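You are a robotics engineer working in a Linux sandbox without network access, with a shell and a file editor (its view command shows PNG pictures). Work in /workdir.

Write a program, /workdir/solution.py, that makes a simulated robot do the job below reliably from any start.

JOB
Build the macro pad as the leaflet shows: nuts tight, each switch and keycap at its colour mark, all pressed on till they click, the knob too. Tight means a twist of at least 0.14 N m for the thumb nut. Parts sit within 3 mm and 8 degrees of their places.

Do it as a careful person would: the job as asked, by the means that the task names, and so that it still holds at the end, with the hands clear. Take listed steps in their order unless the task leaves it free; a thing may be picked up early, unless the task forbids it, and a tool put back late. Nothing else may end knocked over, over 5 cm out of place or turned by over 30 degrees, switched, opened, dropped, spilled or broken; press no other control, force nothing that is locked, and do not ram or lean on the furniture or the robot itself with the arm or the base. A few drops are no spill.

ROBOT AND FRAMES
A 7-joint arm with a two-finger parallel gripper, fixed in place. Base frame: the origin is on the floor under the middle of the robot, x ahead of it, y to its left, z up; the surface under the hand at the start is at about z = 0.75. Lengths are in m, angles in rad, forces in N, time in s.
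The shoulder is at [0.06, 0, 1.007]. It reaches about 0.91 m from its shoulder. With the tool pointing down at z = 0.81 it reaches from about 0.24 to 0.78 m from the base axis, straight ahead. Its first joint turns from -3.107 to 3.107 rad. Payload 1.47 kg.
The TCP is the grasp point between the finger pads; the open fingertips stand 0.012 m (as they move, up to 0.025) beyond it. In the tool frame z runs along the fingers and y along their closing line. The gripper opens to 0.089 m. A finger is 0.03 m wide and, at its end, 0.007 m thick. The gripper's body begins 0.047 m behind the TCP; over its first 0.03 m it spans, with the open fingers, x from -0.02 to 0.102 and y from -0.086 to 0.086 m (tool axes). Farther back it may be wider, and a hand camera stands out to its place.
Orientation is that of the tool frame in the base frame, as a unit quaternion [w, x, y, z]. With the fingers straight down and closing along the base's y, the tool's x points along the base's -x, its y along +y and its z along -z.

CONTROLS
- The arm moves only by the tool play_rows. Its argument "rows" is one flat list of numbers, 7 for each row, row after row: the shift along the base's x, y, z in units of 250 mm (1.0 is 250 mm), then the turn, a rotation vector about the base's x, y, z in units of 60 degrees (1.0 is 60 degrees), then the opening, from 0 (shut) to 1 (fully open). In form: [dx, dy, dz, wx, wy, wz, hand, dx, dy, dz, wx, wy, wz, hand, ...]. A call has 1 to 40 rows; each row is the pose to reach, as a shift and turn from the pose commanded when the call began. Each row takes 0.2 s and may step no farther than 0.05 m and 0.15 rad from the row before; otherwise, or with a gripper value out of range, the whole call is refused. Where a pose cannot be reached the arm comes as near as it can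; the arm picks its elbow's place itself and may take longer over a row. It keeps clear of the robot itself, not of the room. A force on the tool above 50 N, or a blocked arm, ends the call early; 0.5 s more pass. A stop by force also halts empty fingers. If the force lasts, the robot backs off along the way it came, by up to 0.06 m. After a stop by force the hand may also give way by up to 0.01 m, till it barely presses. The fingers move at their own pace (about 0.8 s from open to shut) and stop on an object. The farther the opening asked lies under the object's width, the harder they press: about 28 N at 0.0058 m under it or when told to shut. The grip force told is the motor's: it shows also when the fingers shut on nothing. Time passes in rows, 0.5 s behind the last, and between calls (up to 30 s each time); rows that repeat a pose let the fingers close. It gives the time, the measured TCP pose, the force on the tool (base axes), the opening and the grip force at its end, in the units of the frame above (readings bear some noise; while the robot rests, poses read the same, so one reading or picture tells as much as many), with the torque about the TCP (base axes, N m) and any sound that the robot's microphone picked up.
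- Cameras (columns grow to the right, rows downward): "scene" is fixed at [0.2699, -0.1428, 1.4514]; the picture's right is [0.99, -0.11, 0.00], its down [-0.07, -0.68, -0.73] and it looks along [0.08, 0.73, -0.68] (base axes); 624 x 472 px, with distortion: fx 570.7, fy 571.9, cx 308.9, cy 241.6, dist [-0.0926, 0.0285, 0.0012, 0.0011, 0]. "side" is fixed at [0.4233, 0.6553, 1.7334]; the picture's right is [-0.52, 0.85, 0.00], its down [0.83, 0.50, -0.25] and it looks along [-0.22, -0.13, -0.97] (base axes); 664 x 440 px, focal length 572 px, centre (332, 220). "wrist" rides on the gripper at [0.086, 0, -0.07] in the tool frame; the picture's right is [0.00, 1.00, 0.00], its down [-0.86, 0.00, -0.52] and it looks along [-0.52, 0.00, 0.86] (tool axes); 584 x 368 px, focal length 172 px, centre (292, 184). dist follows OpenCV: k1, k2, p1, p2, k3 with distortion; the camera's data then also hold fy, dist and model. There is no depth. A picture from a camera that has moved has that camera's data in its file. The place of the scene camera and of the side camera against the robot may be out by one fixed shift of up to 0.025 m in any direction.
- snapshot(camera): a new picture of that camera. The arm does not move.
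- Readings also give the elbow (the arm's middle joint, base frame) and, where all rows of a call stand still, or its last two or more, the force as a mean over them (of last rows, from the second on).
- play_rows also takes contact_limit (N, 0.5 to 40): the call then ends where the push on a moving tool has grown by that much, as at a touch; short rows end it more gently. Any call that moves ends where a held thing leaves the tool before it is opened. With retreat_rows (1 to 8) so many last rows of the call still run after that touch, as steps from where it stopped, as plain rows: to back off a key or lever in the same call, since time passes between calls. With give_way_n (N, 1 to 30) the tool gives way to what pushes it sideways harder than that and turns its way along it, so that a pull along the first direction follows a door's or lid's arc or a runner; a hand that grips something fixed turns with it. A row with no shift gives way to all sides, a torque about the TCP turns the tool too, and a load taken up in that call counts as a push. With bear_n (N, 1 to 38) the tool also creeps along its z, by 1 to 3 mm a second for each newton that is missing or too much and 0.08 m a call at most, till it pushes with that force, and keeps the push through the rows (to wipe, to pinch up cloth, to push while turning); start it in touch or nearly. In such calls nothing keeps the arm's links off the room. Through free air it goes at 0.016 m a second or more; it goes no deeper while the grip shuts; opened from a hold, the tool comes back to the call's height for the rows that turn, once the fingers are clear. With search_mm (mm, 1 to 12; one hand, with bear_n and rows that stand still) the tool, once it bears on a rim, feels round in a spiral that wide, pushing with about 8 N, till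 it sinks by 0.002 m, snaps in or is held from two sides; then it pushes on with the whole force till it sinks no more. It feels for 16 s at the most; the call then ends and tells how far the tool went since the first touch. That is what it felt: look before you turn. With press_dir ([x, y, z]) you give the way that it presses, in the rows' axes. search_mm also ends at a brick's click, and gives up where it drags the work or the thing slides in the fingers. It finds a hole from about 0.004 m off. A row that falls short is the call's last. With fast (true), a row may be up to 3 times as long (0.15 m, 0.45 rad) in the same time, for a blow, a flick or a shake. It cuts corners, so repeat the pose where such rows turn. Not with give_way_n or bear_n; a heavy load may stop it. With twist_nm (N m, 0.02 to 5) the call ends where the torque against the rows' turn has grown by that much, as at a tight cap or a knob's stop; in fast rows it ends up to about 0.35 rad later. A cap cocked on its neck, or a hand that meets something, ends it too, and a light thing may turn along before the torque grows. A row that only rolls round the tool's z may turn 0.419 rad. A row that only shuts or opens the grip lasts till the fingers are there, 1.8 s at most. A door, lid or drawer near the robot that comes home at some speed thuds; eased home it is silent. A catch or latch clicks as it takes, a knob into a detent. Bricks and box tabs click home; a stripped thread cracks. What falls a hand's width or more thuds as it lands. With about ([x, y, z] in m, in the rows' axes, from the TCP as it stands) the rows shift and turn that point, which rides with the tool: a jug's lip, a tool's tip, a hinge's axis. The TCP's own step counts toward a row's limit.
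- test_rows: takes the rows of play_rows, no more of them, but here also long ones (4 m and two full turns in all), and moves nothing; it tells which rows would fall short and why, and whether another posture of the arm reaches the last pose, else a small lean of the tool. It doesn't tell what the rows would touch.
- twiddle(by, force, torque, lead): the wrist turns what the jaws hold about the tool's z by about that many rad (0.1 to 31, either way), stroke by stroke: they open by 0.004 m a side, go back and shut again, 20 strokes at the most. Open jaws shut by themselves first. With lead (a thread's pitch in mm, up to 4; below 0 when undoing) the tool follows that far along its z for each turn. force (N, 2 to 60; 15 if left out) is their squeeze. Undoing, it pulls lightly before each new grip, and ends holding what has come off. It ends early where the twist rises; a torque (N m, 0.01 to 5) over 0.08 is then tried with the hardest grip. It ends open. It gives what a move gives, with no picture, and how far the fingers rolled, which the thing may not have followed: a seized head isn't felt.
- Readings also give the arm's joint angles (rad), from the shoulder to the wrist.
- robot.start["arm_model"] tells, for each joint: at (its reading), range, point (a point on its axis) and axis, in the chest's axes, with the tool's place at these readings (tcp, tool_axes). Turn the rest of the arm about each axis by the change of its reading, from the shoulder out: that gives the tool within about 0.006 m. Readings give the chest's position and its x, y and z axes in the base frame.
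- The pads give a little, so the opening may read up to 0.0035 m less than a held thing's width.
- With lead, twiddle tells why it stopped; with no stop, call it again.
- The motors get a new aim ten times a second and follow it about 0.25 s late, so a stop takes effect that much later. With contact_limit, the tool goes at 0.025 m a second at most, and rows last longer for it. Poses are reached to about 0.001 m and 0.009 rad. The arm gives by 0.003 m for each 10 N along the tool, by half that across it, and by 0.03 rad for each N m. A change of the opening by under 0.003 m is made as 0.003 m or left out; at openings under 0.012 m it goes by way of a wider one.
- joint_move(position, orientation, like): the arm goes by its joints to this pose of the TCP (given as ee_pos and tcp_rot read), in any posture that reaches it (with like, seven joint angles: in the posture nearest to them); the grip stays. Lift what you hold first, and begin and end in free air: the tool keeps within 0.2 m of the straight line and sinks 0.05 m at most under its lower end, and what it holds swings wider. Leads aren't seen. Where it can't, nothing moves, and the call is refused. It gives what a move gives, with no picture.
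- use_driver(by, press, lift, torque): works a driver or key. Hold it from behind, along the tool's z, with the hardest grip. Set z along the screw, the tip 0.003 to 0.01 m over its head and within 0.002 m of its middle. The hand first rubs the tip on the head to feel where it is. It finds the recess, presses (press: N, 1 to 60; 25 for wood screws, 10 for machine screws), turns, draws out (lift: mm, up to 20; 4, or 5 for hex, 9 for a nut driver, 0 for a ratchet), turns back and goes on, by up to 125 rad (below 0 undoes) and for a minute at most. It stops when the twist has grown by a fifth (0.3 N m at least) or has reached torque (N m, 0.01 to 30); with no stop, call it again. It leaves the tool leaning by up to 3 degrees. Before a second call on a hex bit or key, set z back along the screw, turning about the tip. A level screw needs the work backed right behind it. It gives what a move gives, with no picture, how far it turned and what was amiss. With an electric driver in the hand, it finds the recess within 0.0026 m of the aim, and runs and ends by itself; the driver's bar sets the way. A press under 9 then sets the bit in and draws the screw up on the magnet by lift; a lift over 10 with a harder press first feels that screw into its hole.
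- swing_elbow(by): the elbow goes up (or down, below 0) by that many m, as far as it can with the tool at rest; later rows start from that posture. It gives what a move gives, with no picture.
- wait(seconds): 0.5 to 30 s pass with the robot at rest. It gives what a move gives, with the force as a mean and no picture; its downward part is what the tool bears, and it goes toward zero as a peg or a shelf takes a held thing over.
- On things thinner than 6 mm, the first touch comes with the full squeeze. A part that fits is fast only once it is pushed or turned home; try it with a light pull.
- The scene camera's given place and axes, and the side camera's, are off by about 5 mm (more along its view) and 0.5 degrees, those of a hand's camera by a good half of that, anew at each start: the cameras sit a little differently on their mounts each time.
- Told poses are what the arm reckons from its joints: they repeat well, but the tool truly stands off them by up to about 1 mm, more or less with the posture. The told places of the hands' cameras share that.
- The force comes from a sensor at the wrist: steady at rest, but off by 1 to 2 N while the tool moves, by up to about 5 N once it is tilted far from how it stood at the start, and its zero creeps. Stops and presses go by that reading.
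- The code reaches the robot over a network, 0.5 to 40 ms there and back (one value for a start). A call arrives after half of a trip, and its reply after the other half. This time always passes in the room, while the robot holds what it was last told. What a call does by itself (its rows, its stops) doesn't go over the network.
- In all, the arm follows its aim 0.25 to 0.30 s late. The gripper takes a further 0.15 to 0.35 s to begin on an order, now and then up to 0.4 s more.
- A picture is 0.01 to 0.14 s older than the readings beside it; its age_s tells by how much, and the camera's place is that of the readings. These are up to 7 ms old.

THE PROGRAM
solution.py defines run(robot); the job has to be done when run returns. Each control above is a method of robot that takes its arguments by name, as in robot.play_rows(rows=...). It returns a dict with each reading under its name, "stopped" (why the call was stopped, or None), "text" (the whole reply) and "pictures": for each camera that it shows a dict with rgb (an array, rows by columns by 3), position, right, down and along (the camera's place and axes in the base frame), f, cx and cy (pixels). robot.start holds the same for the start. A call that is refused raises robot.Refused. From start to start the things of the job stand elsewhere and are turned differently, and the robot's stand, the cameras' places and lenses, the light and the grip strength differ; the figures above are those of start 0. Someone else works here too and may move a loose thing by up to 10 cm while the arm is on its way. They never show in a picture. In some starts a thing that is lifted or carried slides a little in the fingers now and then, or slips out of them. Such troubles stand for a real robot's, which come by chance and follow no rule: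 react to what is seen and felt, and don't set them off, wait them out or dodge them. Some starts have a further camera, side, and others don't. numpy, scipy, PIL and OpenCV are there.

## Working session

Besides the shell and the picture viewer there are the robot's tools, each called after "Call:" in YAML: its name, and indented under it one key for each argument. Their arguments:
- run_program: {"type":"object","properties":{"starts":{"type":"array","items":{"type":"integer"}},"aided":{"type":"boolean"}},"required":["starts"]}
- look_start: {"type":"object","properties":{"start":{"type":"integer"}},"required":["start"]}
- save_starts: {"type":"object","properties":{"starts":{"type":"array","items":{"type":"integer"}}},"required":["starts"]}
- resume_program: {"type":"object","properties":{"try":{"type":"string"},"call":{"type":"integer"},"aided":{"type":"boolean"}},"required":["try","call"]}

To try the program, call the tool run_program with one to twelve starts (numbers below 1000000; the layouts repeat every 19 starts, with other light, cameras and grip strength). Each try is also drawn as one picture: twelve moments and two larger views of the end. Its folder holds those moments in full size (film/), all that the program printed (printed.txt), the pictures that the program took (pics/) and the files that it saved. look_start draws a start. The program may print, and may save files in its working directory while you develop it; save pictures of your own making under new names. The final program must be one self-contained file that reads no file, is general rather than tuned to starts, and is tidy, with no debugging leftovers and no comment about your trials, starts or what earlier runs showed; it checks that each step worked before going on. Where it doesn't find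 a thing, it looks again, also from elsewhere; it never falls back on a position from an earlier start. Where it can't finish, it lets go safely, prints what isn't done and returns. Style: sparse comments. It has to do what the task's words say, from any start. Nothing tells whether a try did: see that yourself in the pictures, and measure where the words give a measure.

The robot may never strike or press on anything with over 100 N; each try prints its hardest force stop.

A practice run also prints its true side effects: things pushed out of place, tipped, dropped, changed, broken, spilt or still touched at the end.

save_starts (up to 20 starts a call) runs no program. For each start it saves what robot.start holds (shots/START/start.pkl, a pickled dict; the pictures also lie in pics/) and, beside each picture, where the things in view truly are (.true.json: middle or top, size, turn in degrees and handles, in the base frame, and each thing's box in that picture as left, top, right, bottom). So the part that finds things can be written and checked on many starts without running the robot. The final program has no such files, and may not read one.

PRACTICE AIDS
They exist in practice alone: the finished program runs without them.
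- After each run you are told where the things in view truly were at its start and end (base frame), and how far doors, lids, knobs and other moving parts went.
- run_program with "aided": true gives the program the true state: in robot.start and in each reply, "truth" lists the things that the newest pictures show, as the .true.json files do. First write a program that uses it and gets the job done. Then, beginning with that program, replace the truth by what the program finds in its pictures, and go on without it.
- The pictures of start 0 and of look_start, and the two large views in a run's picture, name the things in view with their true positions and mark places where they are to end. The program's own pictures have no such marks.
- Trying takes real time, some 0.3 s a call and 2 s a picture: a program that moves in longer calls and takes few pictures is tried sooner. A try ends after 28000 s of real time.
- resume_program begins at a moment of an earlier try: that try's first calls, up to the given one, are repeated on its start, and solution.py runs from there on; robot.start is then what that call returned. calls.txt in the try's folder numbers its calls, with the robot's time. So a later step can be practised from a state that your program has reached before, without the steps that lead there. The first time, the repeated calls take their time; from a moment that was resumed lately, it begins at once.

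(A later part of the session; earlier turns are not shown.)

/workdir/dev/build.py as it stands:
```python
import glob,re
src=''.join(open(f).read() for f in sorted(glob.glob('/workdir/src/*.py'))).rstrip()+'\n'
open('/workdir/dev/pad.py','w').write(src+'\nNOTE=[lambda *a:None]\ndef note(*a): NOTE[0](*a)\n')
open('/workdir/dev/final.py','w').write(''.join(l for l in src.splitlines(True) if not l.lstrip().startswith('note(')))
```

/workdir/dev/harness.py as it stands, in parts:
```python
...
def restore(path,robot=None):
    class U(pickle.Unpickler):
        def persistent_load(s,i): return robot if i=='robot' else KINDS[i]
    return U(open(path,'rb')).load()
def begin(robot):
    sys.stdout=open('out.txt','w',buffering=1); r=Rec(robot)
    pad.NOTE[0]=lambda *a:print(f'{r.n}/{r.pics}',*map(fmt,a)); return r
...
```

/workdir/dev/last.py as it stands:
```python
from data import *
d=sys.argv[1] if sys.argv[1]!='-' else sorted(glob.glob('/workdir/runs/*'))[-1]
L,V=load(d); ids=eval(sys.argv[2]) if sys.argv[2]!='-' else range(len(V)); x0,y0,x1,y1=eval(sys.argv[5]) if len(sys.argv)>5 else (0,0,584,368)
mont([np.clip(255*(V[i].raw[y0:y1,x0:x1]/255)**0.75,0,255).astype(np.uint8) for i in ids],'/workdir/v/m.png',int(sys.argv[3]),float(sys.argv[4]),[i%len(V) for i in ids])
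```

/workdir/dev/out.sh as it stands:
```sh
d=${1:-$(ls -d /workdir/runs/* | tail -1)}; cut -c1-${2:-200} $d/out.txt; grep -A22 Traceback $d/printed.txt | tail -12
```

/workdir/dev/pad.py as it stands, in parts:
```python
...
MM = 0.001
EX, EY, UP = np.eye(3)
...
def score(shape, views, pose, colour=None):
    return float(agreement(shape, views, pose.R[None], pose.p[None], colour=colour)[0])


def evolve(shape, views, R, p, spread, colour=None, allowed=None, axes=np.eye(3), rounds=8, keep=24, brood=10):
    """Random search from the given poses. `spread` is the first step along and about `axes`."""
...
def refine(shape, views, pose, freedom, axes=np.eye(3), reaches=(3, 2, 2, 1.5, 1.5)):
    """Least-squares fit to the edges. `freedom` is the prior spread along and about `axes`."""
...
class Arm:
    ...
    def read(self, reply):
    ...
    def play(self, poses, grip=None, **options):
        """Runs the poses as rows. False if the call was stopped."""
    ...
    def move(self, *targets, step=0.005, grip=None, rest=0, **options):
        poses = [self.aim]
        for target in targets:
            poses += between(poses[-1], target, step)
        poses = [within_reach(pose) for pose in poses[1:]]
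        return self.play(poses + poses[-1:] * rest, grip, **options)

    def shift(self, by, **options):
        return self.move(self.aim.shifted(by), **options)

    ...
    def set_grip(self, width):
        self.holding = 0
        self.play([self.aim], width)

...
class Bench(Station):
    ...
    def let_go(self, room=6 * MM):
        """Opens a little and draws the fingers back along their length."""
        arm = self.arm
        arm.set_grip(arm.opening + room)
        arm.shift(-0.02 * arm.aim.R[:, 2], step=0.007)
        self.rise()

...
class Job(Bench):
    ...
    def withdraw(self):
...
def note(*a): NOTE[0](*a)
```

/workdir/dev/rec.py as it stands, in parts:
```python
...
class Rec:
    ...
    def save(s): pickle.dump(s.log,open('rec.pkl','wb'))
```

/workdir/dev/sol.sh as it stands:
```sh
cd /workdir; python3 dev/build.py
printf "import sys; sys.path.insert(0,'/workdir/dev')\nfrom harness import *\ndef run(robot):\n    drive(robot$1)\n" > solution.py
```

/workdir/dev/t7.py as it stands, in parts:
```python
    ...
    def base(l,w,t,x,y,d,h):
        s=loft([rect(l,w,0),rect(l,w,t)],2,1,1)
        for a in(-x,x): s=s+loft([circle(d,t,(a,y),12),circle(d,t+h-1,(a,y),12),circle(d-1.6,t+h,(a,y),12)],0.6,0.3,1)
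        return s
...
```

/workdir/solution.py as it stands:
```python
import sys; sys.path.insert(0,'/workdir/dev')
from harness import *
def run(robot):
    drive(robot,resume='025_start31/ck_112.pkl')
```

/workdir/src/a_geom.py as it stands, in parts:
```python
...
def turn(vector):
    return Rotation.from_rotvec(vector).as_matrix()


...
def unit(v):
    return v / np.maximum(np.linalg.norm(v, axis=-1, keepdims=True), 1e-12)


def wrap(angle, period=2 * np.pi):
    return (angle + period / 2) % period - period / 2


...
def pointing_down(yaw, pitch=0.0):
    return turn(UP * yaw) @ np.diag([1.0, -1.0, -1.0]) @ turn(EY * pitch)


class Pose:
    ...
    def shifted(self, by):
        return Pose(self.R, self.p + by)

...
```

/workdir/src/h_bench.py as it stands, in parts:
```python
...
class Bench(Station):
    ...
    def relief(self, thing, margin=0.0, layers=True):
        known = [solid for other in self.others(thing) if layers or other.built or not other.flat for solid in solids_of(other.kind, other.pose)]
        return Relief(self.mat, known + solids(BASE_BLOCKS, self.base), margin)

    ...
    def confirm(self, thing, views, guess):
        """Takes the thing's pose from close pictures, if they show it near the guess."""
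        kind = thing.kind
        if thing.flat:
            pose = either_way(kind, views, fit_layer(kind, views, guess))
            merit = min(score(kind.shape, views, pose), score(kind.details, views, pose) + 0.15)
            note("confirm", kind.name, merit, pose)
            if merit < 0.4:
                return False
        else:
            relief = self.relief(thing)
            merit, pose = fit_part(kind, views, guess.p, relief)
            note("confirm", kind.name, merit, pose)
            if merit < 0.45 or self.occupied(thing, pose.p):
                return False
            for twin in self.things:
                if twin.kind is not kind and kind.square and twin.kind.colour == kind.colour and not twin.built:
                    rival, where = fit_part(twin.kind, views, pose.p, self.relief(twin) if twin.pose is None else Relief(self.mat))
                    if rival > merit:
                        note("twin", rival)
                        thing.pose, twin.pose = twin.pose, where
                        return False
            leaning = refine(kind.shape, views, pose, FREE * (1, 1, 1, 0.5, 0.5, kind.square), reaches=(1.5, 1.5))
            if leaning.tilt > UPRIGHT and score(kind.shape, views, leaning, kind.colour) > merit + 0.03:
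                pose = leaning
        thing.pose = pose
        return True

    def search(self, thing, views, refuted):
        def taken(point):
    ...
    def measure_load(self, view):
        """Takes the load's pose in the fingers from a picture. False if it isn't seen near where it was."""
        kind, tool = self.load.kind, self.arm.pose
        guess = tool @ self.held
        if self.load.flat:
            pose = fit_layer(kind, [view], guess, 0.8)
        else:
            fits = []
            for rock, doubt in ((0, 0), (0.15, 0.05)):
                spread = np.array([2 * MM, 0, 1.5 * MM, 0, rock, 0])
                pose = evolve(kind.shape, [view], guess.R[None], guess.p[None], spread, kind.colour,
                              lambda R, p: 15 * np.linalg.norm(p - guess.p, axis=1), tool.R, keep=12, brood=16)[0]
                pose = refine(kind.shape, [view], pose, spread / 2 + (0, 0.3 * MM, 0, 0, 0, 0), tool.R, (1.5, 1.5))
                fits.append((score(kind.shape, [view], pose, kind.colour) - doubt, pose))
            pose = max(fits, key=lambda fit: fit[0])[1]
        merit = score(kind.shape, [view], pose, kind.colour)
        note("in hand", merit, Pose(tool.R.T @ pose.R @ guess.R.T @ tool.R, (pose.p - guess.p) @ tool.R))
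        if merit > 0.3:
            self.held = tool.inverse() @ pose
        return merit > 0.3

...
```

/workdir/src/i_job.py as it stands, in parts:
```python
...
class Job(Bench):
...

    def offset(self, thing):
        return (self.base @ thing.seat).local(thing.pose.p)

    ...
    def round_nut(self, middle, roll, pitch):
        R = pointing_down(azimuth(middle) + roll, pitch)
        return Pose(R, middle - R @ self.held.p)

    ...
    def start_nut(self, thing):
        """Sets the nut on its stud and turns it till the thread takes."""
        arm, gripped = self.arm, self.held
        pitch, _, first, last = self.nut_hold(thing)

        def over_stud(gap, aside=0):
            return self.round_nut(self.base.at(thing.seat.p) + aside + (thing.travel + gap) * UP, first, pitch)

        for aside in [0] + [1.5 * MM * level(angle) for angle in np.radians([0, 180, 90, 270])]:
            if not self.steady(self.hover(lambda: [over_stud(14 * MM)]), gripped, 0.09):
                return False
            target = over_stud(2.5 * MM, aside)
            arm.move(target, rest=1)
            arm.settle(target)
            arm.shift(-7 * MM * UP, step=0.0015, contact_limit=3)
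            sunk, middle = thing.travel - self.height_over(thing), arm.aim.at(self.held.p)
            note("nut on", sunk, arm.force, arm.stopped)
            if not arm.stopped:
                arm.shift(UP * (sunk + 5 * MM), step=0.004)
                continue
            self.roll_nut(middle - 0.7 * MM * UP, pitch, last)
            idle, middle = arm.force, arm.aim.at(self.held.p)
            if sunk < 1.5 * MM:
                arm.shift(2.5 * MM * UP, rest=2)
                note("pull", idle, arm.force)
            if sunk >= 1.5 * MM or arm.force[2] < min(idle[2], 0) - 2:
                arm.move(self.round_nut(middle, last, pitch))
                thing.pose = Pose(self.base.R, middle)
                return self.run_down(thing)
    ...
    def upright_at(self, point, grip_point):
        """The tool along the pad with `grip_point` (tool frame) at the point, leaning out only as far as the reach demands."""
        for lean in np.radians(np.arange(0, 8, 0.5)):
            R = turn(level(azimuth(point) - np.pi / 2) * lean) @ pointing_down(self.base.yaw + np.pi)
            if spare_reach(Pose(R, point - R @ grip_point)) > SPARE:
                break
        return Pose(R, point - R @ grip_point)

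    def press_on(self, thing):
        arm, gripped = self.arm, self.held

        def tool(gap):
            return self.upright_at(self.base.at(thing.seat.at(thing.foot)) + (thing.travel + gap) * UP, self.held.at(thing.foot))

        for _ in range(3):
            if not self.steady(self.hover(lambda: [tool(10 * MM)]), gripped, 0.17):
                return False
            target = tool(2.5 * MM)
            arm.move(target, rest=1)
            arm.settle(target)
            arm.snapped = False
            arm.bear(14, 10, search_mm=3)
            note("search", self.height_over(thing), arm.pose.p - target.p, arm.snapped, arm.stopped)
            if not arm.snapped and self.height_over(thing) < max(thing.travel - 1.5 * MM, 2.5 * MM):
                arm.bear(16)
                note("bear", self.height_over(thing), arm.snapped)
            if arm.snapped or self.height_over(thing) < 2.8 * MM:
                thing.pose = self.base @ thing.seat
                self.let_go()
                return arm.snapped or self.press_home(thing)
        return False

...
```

```bash
cd /workdir && bash dev/out.sh
```

```text
-- thumb nut call 112 0s
116/2 confirm thumb nut 0.88 [583.5 299.3 761.1]y0.0t[0 0]
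116/2 grasp True 0.0m 0.62 21.5m 31.5m [0 0 22]y90.0t[0 0]v
119/3 hover 0.84 [0.1 -0.3 0]y0.0t[0 0]
121/3 gripped 21.9m 25.50 [0.1 0.1 0.1] 0.2m
126/4 pad 0.71 [0.1 -0.8 0]y0.1t[0 0]
126/4 in hand 0.68 [-0.2 -0 -0.5]y-0.0t[0 -0]
128/4 nut on 1.0m [0.2 0.5 0] stopped in row 4: the force on the tool changed by as much as was aske
131/4 pull [-3.8 0.3 -0.4] [-1.7 2.1 -4.8]
138/4 stroke -2.01 [-2.5 2.2 0.4] 11.5m 21.3m False
144/4 stroke -2.01 [-1.2 2.8 0.1] 9.0m 21.9m False
150/4 stroke -2.00 [-1.3 1.7 0.5] -0.5m 21.6m False
156/4 stroke -2.01 [-3.1 -0.3 -0.2] 29.8m 21.6m False
162/4 stroke -2.01 [0.4 0.1 0.2] -10.1m 21.9m False
168/4 stroke -2.00 [-1.4 -2.2 0] -29.8m 21.3m False
174/4 stroke -2.00 [-0.4 0.6 0.6] 20.5m 21.9m False
180/4 stroke -0.36 [-0.7 -0.2 0.5] -89.9m 21.6m True
192/4 snug [inf 7 6 8 10 7 15 15 13 13 16 19 24]
198/6 pad 0.67 [-0.2 0.2 0]y-0.1t[0 0]
198/6 confirm thumb nut 0.82 [537.2 379.7 783.6]y0.0t[0 0]
198/6 BUILT thumb nut
-- thumb nut call 198 104s
202/8 confirm thumb nut 0.74 [678 299.2 758.5]y119.1t[-9.4 7.3]
202/8 grasp False 8.00 0.54 21.4m 31.4m [-1.9 4.4 22.5]y-66.5t[-11 -4.8]v
205/9 hover 0.71 [-0.6 0.9 -0.2]y0.0t[-0 -0]
206/9 touched [0.3 0.2 0.1]mm 0.7m
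208/9 gripped 21.6m 25.70 [0.7 0.5 -0.1] 0.4m
211/10 in hand 0.73 [-1.2 0.1 0.2]y-0.0t[-0 -27.9]
211/10 set down [615.2 279.1 785.2]y26.7t[17.9 -35.7]v
-- thumb nut call 218 119s
222/12 confirm thumb nut 0.88 [629.4 285.5 761.4]y0.0t[0 0]
222/12 grasp True 0.0m 0.62 21.5m 31.5m [0 0 22]y90.0t[0 0]v
225/13 hover 0.86 [0.3 -0.5 0]y0.0t[0 0]
227/13 gripped 21.6m 25.30 [0 0.1 -0.2] -0.1m
232/14 pad 0.71 [0.4 -0 0]y0.1t[0 0]
232/14 in hand 0.75 [-0.3 -0 -0.2]y-0.0t[0 -0]
234/14 nut on 1.7m [0.1 0.2 0.3] stopped in row 5: the force on the tool changed by as much as was aske
243/14 stroke -2.01 [-3.4 0.9 -0.2] 22.3m 21.9m False
249/14 stroke -2.00 [-2.8 1.6 0.5] 12.0m 21.9m False
255/14 stroke -2.00 [-2.1 1.6 0.5] 19.7m 21.3m False
261/14 stroke -2.00 [-2.9 0.1 -0.1] 21.6m 21.9m False
267/14 stroke -2.00 [-0.8 1.2 0.4] 1.0m 21.6m False
273/14 stroke -2.00 [1.8 -2 -0.1] 20.4m 21.6m False
279/14 stroke -2.00 [-0.5 -0.3 0] -9.8m 21.9m False
285/14 stroke -0.64 [0.4 1.6 0.4] -89.0m 21.3m True
287/14 snug [inf 19 23]
293/16 pad 0.64 [-0 -0.2 0]y0.2t[0 0]
293/16 confirm thumb nut 0.76 [394.3 522.1 783.7]y0.0t[0 0]
293/16 BUILT thumb nut
-- red switch call 293 212s
297/18 confirm red switch 0.82 [429 319.8 764.4]y48.4t[0 0]
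297/18 grasp True 0.15 0.39 15.5m 25.5m [0 -5 23.2]y90.0t[0 0]v
300/19 hover 0.76 [-0 -0.6 0]y-0.0t[0 0]
302/19 gripped 15.7m 25.70 [0.4 0.5 -0.1] 0.3m
307/20 pad 0.70 [-0.6 -0.3 0]y-0.2t[0 0]
307/20 in hand 0.62 [0.2 -0 -0.6]y-0.0t[-0 -0]
309/20 search -0.2m [0.6 -0.9 -7.6]mm True stopped in row 10: it sank and bears again, or is held from two sides;
312/20 BUILT red switch
-- orange switch call 312 230s
316/22 confirm orange switch 0.80 [336.3 442.2 764.9]y45.0t[0 0]
316/22 grasp True 0.15 0.39 15.5m 25.5m [0 -5 23.2]y90.0t[0 0]v
319/23 hover 0.71 [-0 -0.6 0]y-0.1t[0 0]
321/23 gripped 15.7m 25.20 [0.4 0.4 0] -0.4m
326/24 pad 0.73 [0.1 0.1 0]y0.1t[0 0]
326/24 in hand 0.47 [-0 0 -0.3]y0.0t[0 -0]
328/24 search 0.8m [-0.4 -1.4 -6.7]mm False stopped in row 10: it sank and bears again, or is held from two sides;
329/24 bear 0.4m False
336/24 press 16 [-3 -5.2 15.9] True -0.2m
336/24 BUILT orange switch
-- yellow switch call 336 262s
341/26 confirm yellow switch 0.80 [513.2 265.7 764.1]y44.9t[0 0]
341/26 grasp True 0.15 0.39 15.5m 25.5m [0 -5 23.2]y90.0t[0 0]v
345/27 hover 0.76 [-0.4 -0.8 0]y-0.1t[0 0]
347/27 gripped 15.7m 25.40 [0.3 0.7 -0.1] -0.1m
352/28 pad 0.72 [0.1 0.1 0]y-0.0t[0 0]
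352/28 in hand 0.59 [-0 0 -0.5]y-0.0t[0 0]
356/28 search 0.7m [0 -2.5 -6.9]mm False stopped in row 10: it sank and bears again, or is held from two sides;
357/28 bear 0.4m False
364/28 press 16 [-3.4 -5 15.6] True -0.3m
364/28 BUILT yellow switch
-- green switch call 364 306s
369/30 confirm green switch 0.77 [373.8 455.4 763.8]y53.3t[0 0]
369/30 grasp True 0.15 0.39 15.5m 25.5m [-5 -0 23.2]y0.0t[0 0]v
372/31 hover 0.69 [-0.5 0.1 0]y0.1t[0 0]
374/31 gripped 15.7m 26.30 [0.5 0.9 0.1] -0.4m
379/32 pad 0.70 [0.4 -0.7 0]y0.2t[0 0]
379/32 in hand 0.37 [-2.7 0 -1.2]y0.0t[0 -0]
381/33 in hand 0.50 [1.6 0.1 0.8]y-0.0t[0 -0]
381/33 set down [412.9 395.5 785.9]y48.2t[-0.2 0.1]v
-- green switch call 387 323s
391/35 confirm green switch 0.78 [417.4 399.9 764.5]y49.0t[0 0]
391/35 grasp True 0.15 0.39 15.5m 25.5m [0 -5 23.2]y90.0t[0 0]v
394/36 hover 0.73 [-0.1 -0.7 0]y0.1t[0 0]
396/36 gripped 15.7m 25.30 [0.5 0.5 0] -0.3m
401/37 pad 0.71 [0.2 0.2 0]y0.0t[0 0]
401/37 in hand 0.55 [-2.2 -0 -0.5]y0.0t[0 -0]
405/37 search 0.1m [1.6 -2.2 -7.4]mm True stopped in row 10: it sank and bears again, or is held from two sides;
408/37 BUILT green switch
-- blue switch call 408 344s
412/39 confirm blue switch 0.80 [502 298.2 765]y-24.7t[0 0]
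412/39 grasp True 0.15 0.39 15.5m 25.5m [-5 0 23.2]y0.0t[0 0]v
415/40 hover 0.70 [-0.1 0.1 0]y-0.2t[0 0]
417/40 gripped 15.7m 25.60 [0.6 0.6 0.1] 0.4m
423/41 pad 0.72 [-0 -0.1 0]y0.0t[0 0]
423/41 in hand 0.55 [-0.8 -0 -1]y-0.0t[-0 0]
427/41 search 0.3m [-0.4 -0.6 -7.2]mm True stopped in row 10: it sank and bears again, or is held from two sides;
430/41 BUILT blue switch
-- purple switch call 430 368s
434/43 confirm purple switch 0.78 [372.5 374.4 762.4]y35.1t[0 0]
434/43 grasp True 0.15 0.39 15.5m 25.5m [-5 -0 23.2]y0.0t[0 0]v
437/44 hover 0.75 [-1 0.4 0]y0.2t[0 0]
439/44 gripped 15.7m 25.90 [0.6 0.5 -0.4] 0.3m
444/45 pad 0.70 [0.2 -0.2 0]y-0.0t[0 0]
444/45 in hand 0.53 [-0.5 0 -1.4]y0.0t[0 0]
446/45 search 1.0m [0.8 -0.1 -6.5]mm False stopped in row 10: it sank and bears again, or is held from two sides;
447/45 bear 0.7m False
454/45 press 16 [-3.4 -5 15.7] True -0.1m
454/45 BUILT purple switch
-- red keycap call 454 405s
459/47 confirm red keycap 0.88 [322.3 357.1 761.1]y44.8t[0 0]
459/47 grasp True 0.15 0.58 17.5m 27.5m [0 -5 20.6]y90.0t[0 0]v
462/48 hover 0.86 [-0.2 -0.4 0]y0.1t[0 0]
463/48 touched [-0.2 0 -0.5]mm 0.7m
465/48 gripped 18.4m 26.20 [0.6 0.4 -0.3] 0.7m
470/49 pad 0.59 [-1.1 0.4 0]y0.2t[0 0]
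470/49 in hand 0.42 [-0.9 0.1 -0.3]y-0.0t[-0 -0]
472/49 search -1.4m [1.3 -1.6 -7.5]mm True stopped in row 10: it sank and bears again, or is held from two sides;
474/49 BUILT red keycap
-- orange keycap call 474 423s
478/51 confirm orange keycap 0.87 [438.3 241.4 761]y10.7t[0 0]
478/51 grasp True 0.15 0.58 17.5m 27.5m [0 -5 20.6]y90.0t[0 0]v
481/52 hover 0.86 [-0.2 -0.6 0]y-0.1t[0 0]
482/52 touched [0.6 -0.1 -0.2]mm 0.6m
484/52 gripped 18.4m 25.40 [0.6 0.3 0] 0.5m
489/53 pad 0.77 [0.1 -0.3 0]y-0.0t[0 0]
489/53 in hand 0.59 [-0.1 0.1 -0.7]y-0.0t[0 0]
493/53 search -0.8m [1 -0.7 -6.9]mm True stopped in row 10: it sank and bears again, or is held from two sides;
495/53 BUILT orange keycap
-- yellow keycap call 495 444s
499/55 confirm yellow keycap 0.85 [302.7 301.6 761.1]y2.1t[0 0]
499/55 grasp True 0.15 0.58 17.5m 27.5m [0 -5 20.6]y90.0t[0 0]v
502/56 hover 0.85 [-0.1 -0 0]y0.1t[0 0]
503/56 touched [0.3 0.3 -0.7]mm 0.7m
505/56 gripped 18.4m 26.00 [0.6 0.4 -0.3] 0.5m
510/57 pad 0.80 [0.2 0.1 0]y-0.0t[0 0]
510/57 in hand 0.53 [-2.5 0.2 0.2]y0.0t[-0 -0]
514/57 search -2.0m [1.5 -1.8 -8.1]mm True stopped in row 10: it sank and bears again, or is held from two sides;
516/57 BUILT yellow keycap
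-- green keycap call 516 466s
520/59 confirm green keycap 0.79 [481.4 217.8 761.4]y41.0t[0 0]
520/59 grasp True 0.15 0.58 17.5m 27.5m [0 5 20.6]y-90.0t[0 0]v
523/60 hover 0.76 [0.1 -0.1 0]y-0.1t[0 0]
524/60 touched [-0.1 0.2 -0.4]mm 1.0m
526/60 gripped 18.1m 25.70 [0.8 0 -0.1] -0.3m
532/61 pad 0.70 [0.8 0.2 0]y-0.0t[0 0]
532/61 in hand 0.37 [-3.5 -0 1.9]y0.0t[0 -0]
534/62 in hand 0.45 [-1.2 -0.2 1.8]y0.0t[-0 -0]
534/62 set down [415.3 397.7 785.4]y48.2t[-0.1 0.1]v
-- green keycap call 540 488s
544/64 confirm green keycap 0.78 [419.2 401.3 760.9]y48.1t[0 0]
544/64 grasp True 0.15 0.58 17.5m 27.5m [-5 -0 20.6]y0.0t[0 0]v
547/65 hover 0.71 [-0.3 -0 0]y0.2t[0 0]
548/65 touched [-0.1 0.3 0.1]mm 0.6m
550/65 gripped 18.1m 26.00 [0.7 0.5 0.7] -0.5m
555/66 pad 0.70 [0.1 -0.4 0]y-0.0t[0 0]
555/66 in hand 0.41 [-4.4 -0.2 2.7]y0.0t[0 0]
557/67 in hand 0.50 [0.4 0 0.1]y0.0t[0 0]
557/67 set down [415.1 397.7 784.6]y48.2t[-0 0]v
-- green keycap call 563 509s
567/69 confirm green keycap 0.78 [418.4 401.5 761.5]y48.1t[0 0]
567/69 grasp True 0.15 0.58 17.5m 27.5m [-5 -0 20.6]y0.0t[0 0]v
570/70 hover 0.74 [0 0.1 0]y0.1t[0 0]
571/70 touched [-0.4 0.3 -0.4]mm 1.1m
573/70 gripped 18.1m 26.10 [0.6 0 0.1] -0.4m
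578/71 pad 0.70 [-0.1 0.4 0]y-0.0t[0 0]
578/71 in hand 0.37 [-0.2 0.1 -0.3]y-0.0t[0 22.8]
580/72 in hand 0.46 [-0.1 0 -0.1]y-0.0t[-0 0]
580/72 set down [415.6 398.6 784.2]y48.2t[-10.7 9.5]v
-- green keycap call 586 529s
590/74 confirm green keycap 0.78 [414.4 396.8 760.9]y48.0t[0 0]
590/74 grasp True 0.15 0.58 17.5m 27.5m [-0 5 20.6]y-90.0t[0 0]v
593/75 hover 0.75 [0 0.7 0]y0.3t[0 0]
594/75 touched [-0.1 0.3 -0]mm 0.5m
596/75 gripped 18.4m 25.70 [0.7 0 0.7] -0.4m
602/76 pad 0.72 [-0.1 -0.3 0]y0.0t[0 0]
602/76 in hand 0.45 [-3.9 -0.2 2.4]y0.0t[-0 -0]
604/77 in hand 0.51 [-0 -0.1 -0.1]y0.0t[-0 0]
604/77 set down [414.8 397 784.1]y48.2t[-0 0]v
-- green keycap call 610 553s
614/79 confirm green keycap 0.77 [419.5 401.2 760.9]y48.6t[0 0]
614/79 grasp True 0.15 0.58 17.5m 27.5m [-5 0 20.6]y0.0t[0 0]v
617/80 hover 0.73 [-0.2 0.2 0]y-0.1t[0 0]
618/80 touched [-0.6 0.1 0.1]mm 0.6m
620/80 gripped 18.1m 25.60 [0.7 0.2 0.4] 0.5m
625/81 pad 0.69 [-0 0.1 0]y0.0t[0 0]
625/81 in hand 0.40 [-3.6 -0 2.3]y-0.0t[-0 -0]
627/82 in hand 0.44 [-2.1 0.1 1.6]y-0.0t[0 -0]
627/82 set down [415.7 398.6 786.4]y48.2t[-0.1 0.1]v
-- green keycap call 633 572s
637/84 confirm green keycap 0.77 [419.3 403 761.4]y48.2t[0 0]
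637/84 grasp True 0.15 0.58 17.5m 27.5m [-5 -0 20.6]y-0.0t[0 0]v
640/85 hover 0.69 [-0.3 -0 0]y-0.2t[0 0]
641/85 touched [-0.3 0.1 -0.4]mm 1.1m
643/85 gripped 18.1m 25.60 [0.7 0.1 0.7] -0.2m
648/86 pad 0.70 [0 0.1 0]y0.0t[0 0]
648/86 in hand 0.40 [-2.4 0.3 0.8]y-0.0t[0 -5.1]
652/86 search -1.4m [1.7 -1.6 -7.5]mm True stopped in row 10: it sank and bears again, or is held from two sides;
654/86 BUILT green keycap
-- blue keycap call 654 590s
658/88 confirm blue keycap 0.84 [244.1 396 760.6]y77.9t[0 0]
658/88 grasp True 0.15 0.57 17.5m 27.5m [-5 0 20.9]y-0.0t[0 0]v
661/89 hover 0.81 [-0.4 0.1 0]y0.3t[0 0]
662/89 touched [0.1 -0.1 -0.4]mm 0.5m
664/89 gripped 18.1m 25.70 [1.4 0.3 1.1] -0.5m
669/90 pad 0.75 [0.1 -0 0]y0.0t[0 0]
669/90 in hand 0.45 [-0.7 0.2 -2.1]y-0.0t[-0 0]
671/90 search -0.1m [0.1 -0.3 -6.2]mm True stopped in row 7: it sank and bears again, or is held from two sides; 
673/90 BUILT blue keycap
-- purple keycap call 673 607s
677/92 confirm purple keycap 0.65 [327.1 260.6 757]y-44.8t[15.5 -17.2]
677/92 grasp False 8.43 0.58 17.7m 27.7m [0.5 -0.1 20.1]y90.0t[-23.1 1.4]v
680/93 hover 0.66 [-0.4 0.1 -0]y0.0t[0 0]
681/93 touched [-0 0.1 -0.9]mm 0.5m
683/93 gripped 18.1m 26.10 [0.3 0.4 1.6] -0.5m
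686/94 in hand 0.76 [2.5 -0 1.3]y0.0t[-0 23.3]
686/94 set down [353.4 308 785.5]y-58.1t[0 0]v
-- purple keycap call 693 621s
697/96 confirm purple keycap 0.76 [358.8 299.2 758.2]y32.2t[0 0]
697/96 grasp True 0.15 0.24 17.5m 27.5m [-5 0 23.3]y0.0t[0 0]v
700/97 hover 0.74 [-1.4 0 0]y-0.1t[0 0]
701/97 touched [0 0.8 -1.4]mm 0.5m
703/97 gripped 18.1m 26.10 [0.9 0.1 0.9] -0.4m
708/98 pad 0.73 [-0.4 -0.7 0]y0.1t[0 0]
708/98 in hand 0.41 [-1.1 0.1 -1.8]y-0.0t[0 -0]
712/98 search -3.5m [1.3 -2.3 -9.7]mm True stopped in row 10: it sank and bears again, or is held from two sides;
714/98 BUILT purple keycap
-- knob call 714 639s
718/100 confirm knob 0.65 [574.6 200.1 761.3]y0.0t[0 0]
718/100 grasp True 0.0m 0.60 22.0m 32.0m [0 0 22.3]y90.0t[0 0]v
721/101 hover 0.53 [0.3 -1.3 0]y0.0t[0 0]
723/101 gripped 21.6m 25.90 [0.9 0.3 0.9] -0.1m
728/102 pad 0.65 [-0.1 0.1 0]y0.0t[0 0]
728/102 in hand 0.55 [-0.2 0 -1.3]y-0.0t[0 0]
731/102 search -2.6m [-0.9 -1 -13.1]mm False stopped in row 10: it sank and bears again, or is held from two sides;
732/102 bear -3.4m False
739/102 press 16 [-3.3 -3 15.3] True -2.2m
739/102 BUILT knob
ALL DONE
end 741 662s
```

```bash
cd /workdir/dev && python3 last.py - "[19,23,31,36,44,48,52,56,60,61,65,89,97,101,93]" 5 2.4 240,170,345,275
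```

```text
(no output)
```

View /workdir/v/m.png

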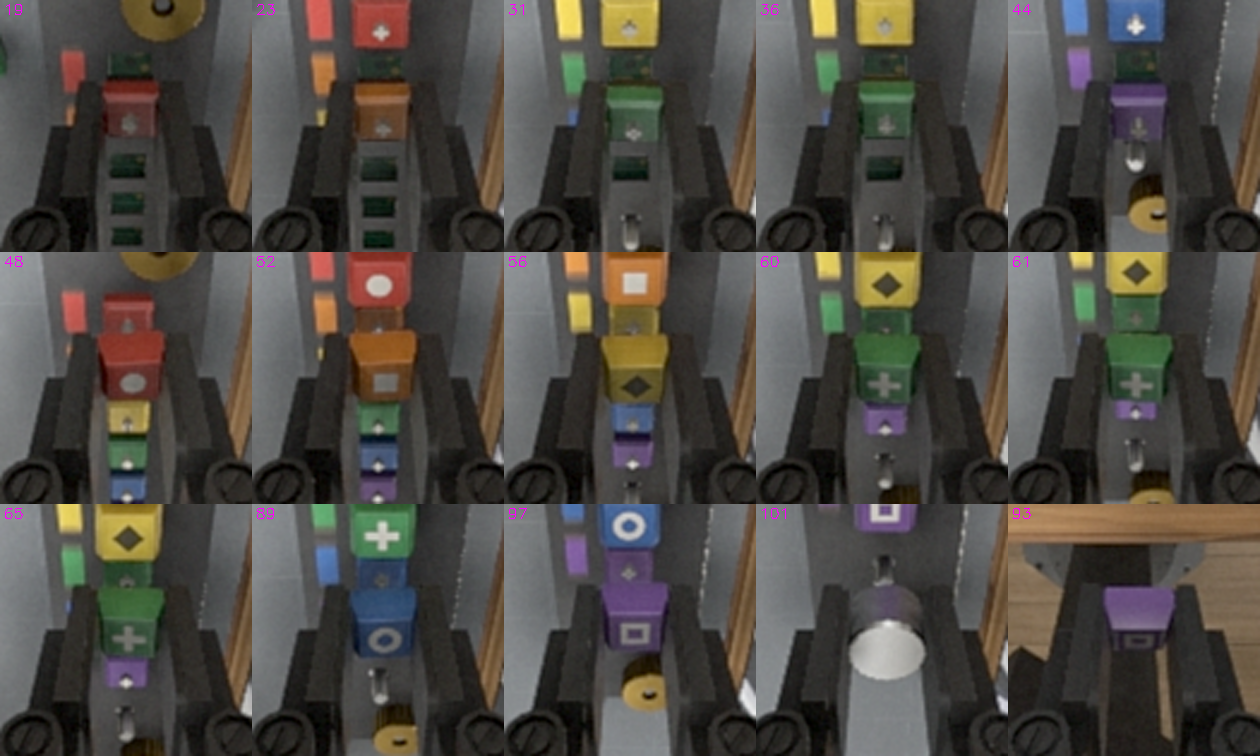

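```bash
cd /workdir && cat > dev/x2.py <<'E'
from harness import *
def go(robot,ck):
    robot=begin(robot)
    job,_=restore('/workdir/runs/'+ck,robot); arm=job.arm
    for t in job.things[3:5]:
        job.held=Pose(np.diag([1.,-1,-1]),(0,0,0.022))
        mid=t.pose.p+3*MM*UP
        R=pointing_down(job.base.yaw+np.pi+0.5)
        job.go(Pose(R,mid-R@job.held.p),grip=0.026)
        arm.set_grip(0); idle=arm.torque[2]; y0=arm.pose.yaw; out=[]
        for i in range(25):
            arm.play([Pose(turn(-UP*0.008)@arm.aim.R,arm.aim.p)]*3); out.append((round(np.degrees(wrap(y0-arm.pose.yaw)),1),round(arm.torque[2]-idle,2)))
            if arm.torque[2]-idle>0.17: break
        print(out); job.let_go(4*MM)
    job.withdraw(); robot.save()
E
printf "import sys; sys.path.insert(0,'/workdir/dev')\nfrom x2 import go\ndef run(robot):\n    go(robot,'027_start31/ck_293.pkl')\n" > solution.py
```

```text
(no output)
```

Call:
resume_program:
  try: "027_start31"
  call: 293

```text
start 31: the program ran to its end; ended at 481 s after 16 calls; force stops 0; side effects: none; picture: runs/028_start31/film.png
truly, at the start (base frame, m): circuit board middle [0.269, 0.614, 0.773], turned -45.0 degrees; spacer frame middle [0.151, 0.52, 0.766], turned 142.0 degrees; switch plate middle [0.216, 0.569, 0.765], turned -45.0 degrees; thumb nut middle [0.583, 0.299, 0.761], turned 148.0 degrees; thumb nut middle [0.677, 0.298, 0.76], turned 150.0 degrees; red key switch middle [0.429, 0.32, 0.764], turned -132.0 degrees; orange key switch middle [0.336, 0.442, 0.764], turned -45.0 degrees; yellow key switch middle [0.513, 0.265, 0.764], turned -45.0 degrees; green key switch middle [0.373, 0.455, 0.764], turned 52.0 degrees; blue key switch middle [0.501, 0.298, 0.764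], turned 65.0 degrees; purple key switch middle [0.372, 0.375, 0.764], turned 125.0 degrees; red keycap middle [0.322, 0.357, 0.761], turned -45.0 degrees; orange keycap middle [0.438, 0.241, 0.761], turned 100.0 degrees; yellow keycap middle [0.302, 0.302, 0.761], turned 3.0 degrees; green keycap middle [0.481, 0.218, 0.761], turned -139.0 degrees; blue keycap middle [0.243, 0.396, 0.761], turned 168.0 degrees
truly, at the end (base frame, m): circuit board middle [0.46, 0.444, 0.779], turned -45.0 degrees; spacer frame middle [0.459, 0.445, 0.774], turned -45.0 degrees; switch plate middle [0.46, 0.444, 0.776], turned -45.0 degrees; thumb nut middle [0.537, 0.379, 0.783], turned -142.0 degrees; thumb nut middle [0.394, 0.522, 0.783], turned -144.0 degrees; red key switch middle [0.429, 0.32, 0.764], turned -132.0 degrees; orange key switch middle [0.336, 0.442, 0.764], turned -45.0 degrees; yellow key switch middle [0.513, 0.265, 0.764], turned -45.0 degrees; green key switch middle [0.373, 0.455, 0.764], turned 52.0 degrees; blue key switch middle [0.501, 0.298, 0.764], turned 65.0 degrees; purple key switch middle [0.372, 0.375, 0.764], turned 125.0 degrees; red keycap middle [0.322, 0.357, 0.761], turned -45.0 degrees; orange keycap middle [0.438, 0.241, 0.761], turned 100.0 degrees; yellow keycap middle [0.302, 0.302, 0.761], turned 3.0 degrees; green keycap middle [0.481, 0.218, 0.761], turned -139.0 degrees; blue keycap middle [0.243, 0.396, 0.761], turned 168.0 degrees
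```

```bash
cd /workdir && bash dev/out.sh "" 600
```

```text
[(np.float64(0.2), np.float64(0.15)), (np.float64(0.5), np.float64(0.13)), (np.float64(0.8), np.float64(0.2))]
[(np.float64(0.2), np.float64(0.17)), (np.float64(0.9), np.float64(0.19))]
```

```bash
cd /workdir && python3 - <<'E'
p='src/h_bench.py'; s=open(p).read()
s=s.replace('''                pose = leaning
''','''                pose = leaning
            sink = pose.at(thing.foot)[2] - relief(pose.p)
            if pose.tilt < UPRIGHT and abs(sink) < 4 * MM and relief(pose.p) < self.mat.p[2] + MM:
                pose = refine(kind.shape, views, pose.shifted(-sink * UP), FLAT * (1, 1, 1, 1, 1, kind.square), reaches=(2, 1.5))
''')
a=s.index("            fits = []\n"); b=s.index("        merit = score(kind.shape, [view], pose, kind.colour)\n        note(\"in hand\"")
s=s[:a]+'''            sight, fits = unit(guess.p - view.camera.p), []

            def unlikely(R, p):
                return 15 * np.linalg.norm(p - guess.p, axis=1) + 25 * abs((p - guess.p) @ sight)

            for rock, doubt in ((0, 0), (0.15, 0.05)):
                spread = np.array([2 * MM, 0, 1.5 * MM, 0, rock, 0])
                pose = evolve(kind.shape, [view], guess.R[None], guess.p[None], spread, kind.colour, unlikely, tool.R, keep=12, brood=16)[0]
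                pose = refine(kind.shape, [view], pose, spread / 5 + (0, 0.3 * MM, 0, 0, 0, 0), tool.R, (1.5, 1.5))
                fits.append((score(kind.shape, [view], pose, kind.colour) - doubt - unlikely(None, pose.p[None])[0], pose))
            pose = max(fits, key=lambda fit: fit[0])[1]
'''+s[b:]
open(p,'w').write(s)
p='src/i_job.py'; s=open(p).read()
s=s.replace('''    def offset(self, thing):''','''    def in_front(self, tool):
        """Over the plain mat, against which the load shows well."""
        return [tool.shifted(-0.05 * self.mat.R[:, 1])]

    def offset(self, thing):''')
s=s.replace('''        def over_stud(gap, aside=0):
            return self.round_nut(self.base.at(thing.seat.p) + aside + (thing.travel + gap) * UP, first, pitch)
''','''        def over_stud():
            return self.round_nut(self.base.at(thing.seat.p) + (thing.travel + 2.5 * MM) * UP, first, pitch)
''')
s=s.replace('''lambda: [over_stud(14 * MM)]''','''lambda: self.in_front(over_stud())''')
s=s.replace('''            target = over_stud(2.5 * MM, aside)
            arm.move(target, rest=1)
''','''            target = over_stud().shifted(aside)
            self.go(target)
''')
s=s.replace('''            if not arm.stopped:
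                arm.shift(UP * (sunk + 5 * MM), step=0.004)
                continue
''','''            if not arm.stopped:
                continue
''')
s=s.replace('''        def tool(gap):
            return self.upright_at(self.base.at(thing.seat.at(thing.foot)) + (thing.travel + gap) * UP, self.held.at(thing.foot))
''','''        def over_seat():
            return self.upright_at(self.base.at(thing.seat.at(thing.foot)) + (thing.travel + 2.5 * MM) * UP, self.held.at(thing.foot))
''')
s=s.replace("lambda: [tool(10 * MM)]","lambda: self.in_front(over_seat())")
s=s.replace('''            target = tool(2.5 * MM)
            arm.move(target, rest=1)
''','''            target = over_seat()
            self.go(target)
''')
open(p,'w').write(s)
E
bash dev/sol.sh
```

```text
(no output)
```

Call:
run_program:
  starts: [12,18,13,2]

```text
start 12: the program ran to its end; ended at 306 s after 219 calls; force stops 0; side effects: none; picture: runs/029_start12/film.png
truly, at the start (base frame, m): circuit board middle [0.269, 0.615, 0.773], turned -45.0 degrees; spacer frame middle [0.15, 0.52, 0.766], turned 142.0 degrees; switch plate middle [0.215, 0.569, 0.765], turned -45.0 degrees; thumb nut middle [0.583, 0.299, 0.761], turned 148.0 degrees; thumb nut middle [0.677, 0.298, 0.76], turned 150.0 degrees; red key switch middle [0.428, 0.32, 0.764], turned -132.0 degrees; orange key switch middle [0.336, 0.442, 0.764], turned -45.0 degrees; yellow key switch middle [0.513, 0.265, 0.764], turned -45.0 degrees; green key switch middle [0.373, 0.456, 0.764], turned 52.0 degrees; blue key switch middle [0.501, 0.298, 0.764], turned 65.0 degrees; purple key switch middle [0.372, 0.375, 0.764], turned 125.0 degrees; red keycap middle [0.322, 0.357, 0.761], turned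 -45.0 degrees; orange keycap middle [0.438, 0.241, 0.761], turned 100.0 degrees; yellow keycap middle [0.302, 0.302, 0.761], turned 3.0 degrees; green keycap middle [0.481, 0.218, 0.761], turned -139.0 degrees; blue keycap middle [0.243, 0.396, 0.761], turned 168.0 degrees
truly, at the end (base frame, m): circuit board middle [0.448, 0.425, 0.779], turned -57.0 degrees; spacer frame middle [0.447, 0.426, 0.774], turned -57.0 degrees; switch plate middle [0.447, 0.425, 0.777], turned -57.0 degrees; thumb nut middle [0.51, 0.346, 0.789], turned -32.0 degrees; thumb nut middle [0.676, 0.299, 0.76], turned 148.0 degrees; red key switch middle [0.428, 0.32, 0.764], turned -132.0 degrees; orange key switch middle [0.336, 0.442, 0.764], turned -45.0 degrees; yellow key switch middle [0.513, 0.265, 0.764], turned -45.0 degrees; green key switch middle [0.373, 0.456, 0.764], turned 52.0 degrees; blue key switch middle [0.501, 0.298, 0.764], turned 65.0 degrees; purple key switch middle [0.372, 0.375, 0.764], turned 125.0 degrees; red keycap middle [0.322, 0.357, 0.761], turned -45.0 degrees; orange keycap middle [0.438, 0.241, 0.761], turned 100.0 degrees; yellow keycap middle [0.302, 0.302, 0.761], turned 3.0 degrees; green keycap middle [0.481, 0.218, 0.761], turned -139.0 degrees; blue keycap middle [0.243, 0.396, 0.761], turned 168.0 degrees

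start 18: the program ran to its end; ended at 363 s after 245 calls; force stops 0; side effects: none; picture: runs/029_start18/film.png
truly, at the start (base frame, m): circuit board middle [0.212, 0.81, 0.773], turned 149.0 degrees; spacer frame middle [0.154, 0.649, 0.766], turned -45.0 degrees; switch plate middle [0.22, 0.703, 0.765], turned -47.0 degrees; thumb nut middle [0.578, 0.468, 0.761], turned -45.0 degrees; thumb nut middle [0.64, 0.479, 0.761], turned 50.0 degrees; red key switch middle [0.459, 0.463, 0.764], turned -52.0 degrees; orange key switch middle [0.322, 0.564, 0.764], turned 20.0 degrees; yellow key switch middle [0.512, 0.407, 0.764], turned -45.0 degrees; green key switch middle [0.385, 0.564, 0.764], turned 135.0 degrees; blue key switch middle [0.47, 0.395, 0.764], turned -83.0 degrees; purple key switch middle [0.406, 0.513, 0.764], turned -45.0 degrees; red keycap middle [0.322, 0.489, 0.761], turned -125.0 degrees; orange keycap middle [0.428, 0.393, 0.761], turned -45.0 degrees; yellow keycap middle [0.332, 0.439, 0.761], turned 173.0 degrees; green keycap middle [0.463, 0.357, 0.761], turned -45.0 degrees; blue keycap middle [0.27, 0.499, 0.761], turned 75.0 degrees
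truly, at the end (base frame, m): circuit board middle [0.217, 0.691, 0.775], turned 136.0 degrees; spacer frame middle [0.154, 0.649, 0.766], turned -45.0 degrees; switch plate middle [0.221, 0.703, 0.765], turned -47.0 degrees; thumb nut middle [0.578, 0.468, 0.761], turned -45.0 degrees; thumb nut middle [0.64, 0.479, 0.761], turned 50.0 degrees; red key switch middle [0.459, 0.463, 0.764], turned -52.0 degrees; orange key switch middle [0.322, 0.564, 0.764], turned 20.0 degrees; yellow key switch middle [0.512, 0.407, 0.764], turned -45.0 degrees; green key switch middle [0.385, 0.564, 0.764], turned 135.0 degrees; blue key switch middle [0.47, 0.396, 0.764], turned -83.0 degrees; purple key switch middle [0.406, 0.513, 0.764], turned -45.0 degrees; red keycap middle [0.322, 0.489, 0.761], turned -125.0 degrees; orange keycap middle [0.428, 0.393, 0.761], turned -45.0 degrees; yellow keycap middle [0.332, 0.439, 0.761], turned 173.0 degrees; green keycap middle [0.463, 0.357, 0.761], turned -45.0 degrees; blue keycap middle [0.27, 0.499, 0.761], turned 75.0 degrees

start 13: the program ran to its end; ended at 72 s after 41 calls; force stops 0; side effects: none; picture: runs/029_start13/film.png
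truly, at the start (base frame, m): circuit board middle [0.238, 0.797, 0.765], turned 106.0 degrees; spacer frame middle [0.119, 0.614, 0.766], turned -45.0 degrees; switch plate middle [0.18, 0.675, 0.765], turned -45.0 degrees; thumb nut middle [0.529, 0.414, 0.761], turned -113.0 degrees; thumb nut middle [0.619, 0.36, 0.761], turned 6.0 degrees; red key switch middle [0.399, 0.461, 0.764], turned 141.0 degrees; orange key switch middle [0.292, 0.567, 0.764], turned -171.0 degrees; yellow key switch middle [0.503, 0.362, 0.764], turned -119.0 degrees; green key switch middle [0.317, 0.54, 0.764], turned 66.0 degrees; blue key switch middle [0.461, 0.42, 0.764], turned 112.0 degrees; purple key switch middle [0.349, 0.471, 0.764], turned 126.0 degrees; red keycap middle [0.26, 0.451, 0.761], turned -78.0 degrees; orange keycap middle [0.423, 0.374, 0.761], turned -66.0 degrees; yellow keycap middle [0.305, 0.412, 0.761], turned -150.0 degrees; green keycap middle [0.462, 0.321, 0.761], turned -61.0 degrees; blue keycap middle [0.259, 0.533, 0.761], turned -16.0 degrees
truly, at the end (base frame, m): circuit board middle [0.238, 0.797, 0.765], turned 106.0 degrees; spacer frame middle [0.119, 0.614, 0.766], turned -45.0 degrees; switch plate middle [0.18, 0.675, 0.765], turned -45.0 degrees; thumb nut middle [0.529, 0.414, 0.761], turned -113.0 degrees; thumb nut middle [0.619, 0.36, 0.761], turned 6.0 degrees; red key switch middle [0.399, 0.461, 0.764], turned 141.0 degrees; orange key switch middle [0.292, 0.567, 0.764], turned -171.0 degrees; yellow key switch middle [0.503, 0.362, 0.764], turned -119.0 degrees; green key switch middle [0.317, 0.54, 0.764], turned 66.0 degrees; blue key switch middle [0.461, 0.42, 0.764], turned 112.0 degrees; purple key switch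 middle [0.349, 0.471, 0.764], turned 126.0 degrees; red keycap middle [0.26, 0.451, 0.761], turned -78.0 degrees; orange keycap middle [0.423, 0.374, 0.761], turned -66.0 degrees; yellow keycap middle [0.305, 0.412, 0.761], turned -150.0 degrees; green keycap middle [0.462, 0.321, 0.761], turned -61.0 degrees; blue keycap middle [0.259, 0.533, 0.761], turned -16.0 degrees

start 2: the program ran to its end; ended at 258 s after 184 calls; force stops 0; side effects: none; picture: runs/029_start2/film.png
truly, at the start (base frame, m): circuit board middle [0.185, 0.764, 0.77], turned 7.0 degrees; spacer frame middle [0.13, 0.563, 0.763], turned -45.0 degrees; switch plate middle [0.145, 0.64, 0.765], turned -45.0 degrees; thumb nut middle [0.527, 0.449, 0.76], turned 148.0 degrees; thumb nut middle [0.484, 0.325, 0.761], turned -116.0 degrees; red key switch middle [0.371, 0.407, 0.764], turned -45.0 degrees; orange key switch middle [0.265, 0.466, 0.764], turned 137.0 degrees; yellow key switch middle [0.442, 0.336, 0.764], turned -45.0 degrees; green key switch middle [0.3, 0.477, 0.764], turned -45.0 degrees; blue key switch middle [0.406, 0.371, 0.764], turned -45.0 degrees; purple key switch middle [0.322, 0.421, 0.764], turned 83.0 degrees; red keycap middle [0.247, 0.384, 0.761], turned -64.0 degrees; orange keycap middle [0.299, 0.299, 0.761], turned 161.0 degrees; yellow keycap middle [0.286, 0.393, 0.761], turned -45.0 degrees; green keycap middle [0.377, 0.311, 0.761], turned 172.0 degrees; blue keycap middle [0.151, 0.437, 0.759], turned 174.0 degrees
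truly, at the end (base frame, m): circuit board middle [0.389, 0.516, 0.779], turned -45.0 degrees; spacer frame middle [0.389, 0.517, 0.774], turned -45.0 degrees; switch plate middle [0.145, 0.64, 0.765], turned -45.0 degrees; thumb nut middle [0.527, 0.449, 0.76], turned 148.0 degrees; thumb nut middle [0.484, 0.325, 0.761], turned -116.0 degrees; red key switch middle [0.371, 0.407, 0.764], turned -45.0 degrees; orange key switch middle [0.265, 0.466, 0.764], turned 137.0 degrees; yellow key switch middle [0.442, 0.336, 0.764], turned -45.0 degrees; green key switch middle [0.3, 0.477, 0.764], turned -45.0 degrees; blue key switch middle [0.406, 0.371, 0.764], turned -45.0 degrees; purple key switch middle [0.322, 0.421, 0.764], turned 83.0 degrees; red keycap middle [0.247, 0.384, 0.761], turned -64.0 degrees; orange keycap middle [0.299, 0.299, 0.761], turned 160.0 degrees; yellow keycap middle [0.286, 0.393, 0.761], turned -45.0 degrees; green keycap middle [0.377, 0.311, 0.761], turned 172.0 degrees; blue keycap middle [0.151, 0.437, 0.759], turned 174.0 degrees
```

```bash
cd /workdir; ls runs | tail -4; for d in $(ls -d runs/* | tail -4); do echo $d; tail -n 3 $d/out.txt | cut -c1-200; grep -c . $d/out.txt;  grep -A22 Traceback $d/printed.txt | tail -12; done
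```

```text
029_start12
029_start13
029_start18
029_start2
runs/029_start12
214/56 pull [-4 -3 -0.4] [-0.5 0.3 -7.4]
STUCK row 1 steps farther than a row can; nothing moved
end 219 220s
64
runs/029_start13
40/18 confirm circuit board 0.79 [238.1 797.3 754]y105.6t[-0.3 -0]
STUCK the fingers can't get at the circuit board
end 41 66s
13
runs/029_start18
238/66 set down [164.4 739.4 799.2]y45.7t[10.5 -10.7]v
STUCK the circuit board won't go on
end 245 215s
100
runs/029_start2
183/68 search spacer None
STUCK the spacer isn't found
end 184 149s
45
```

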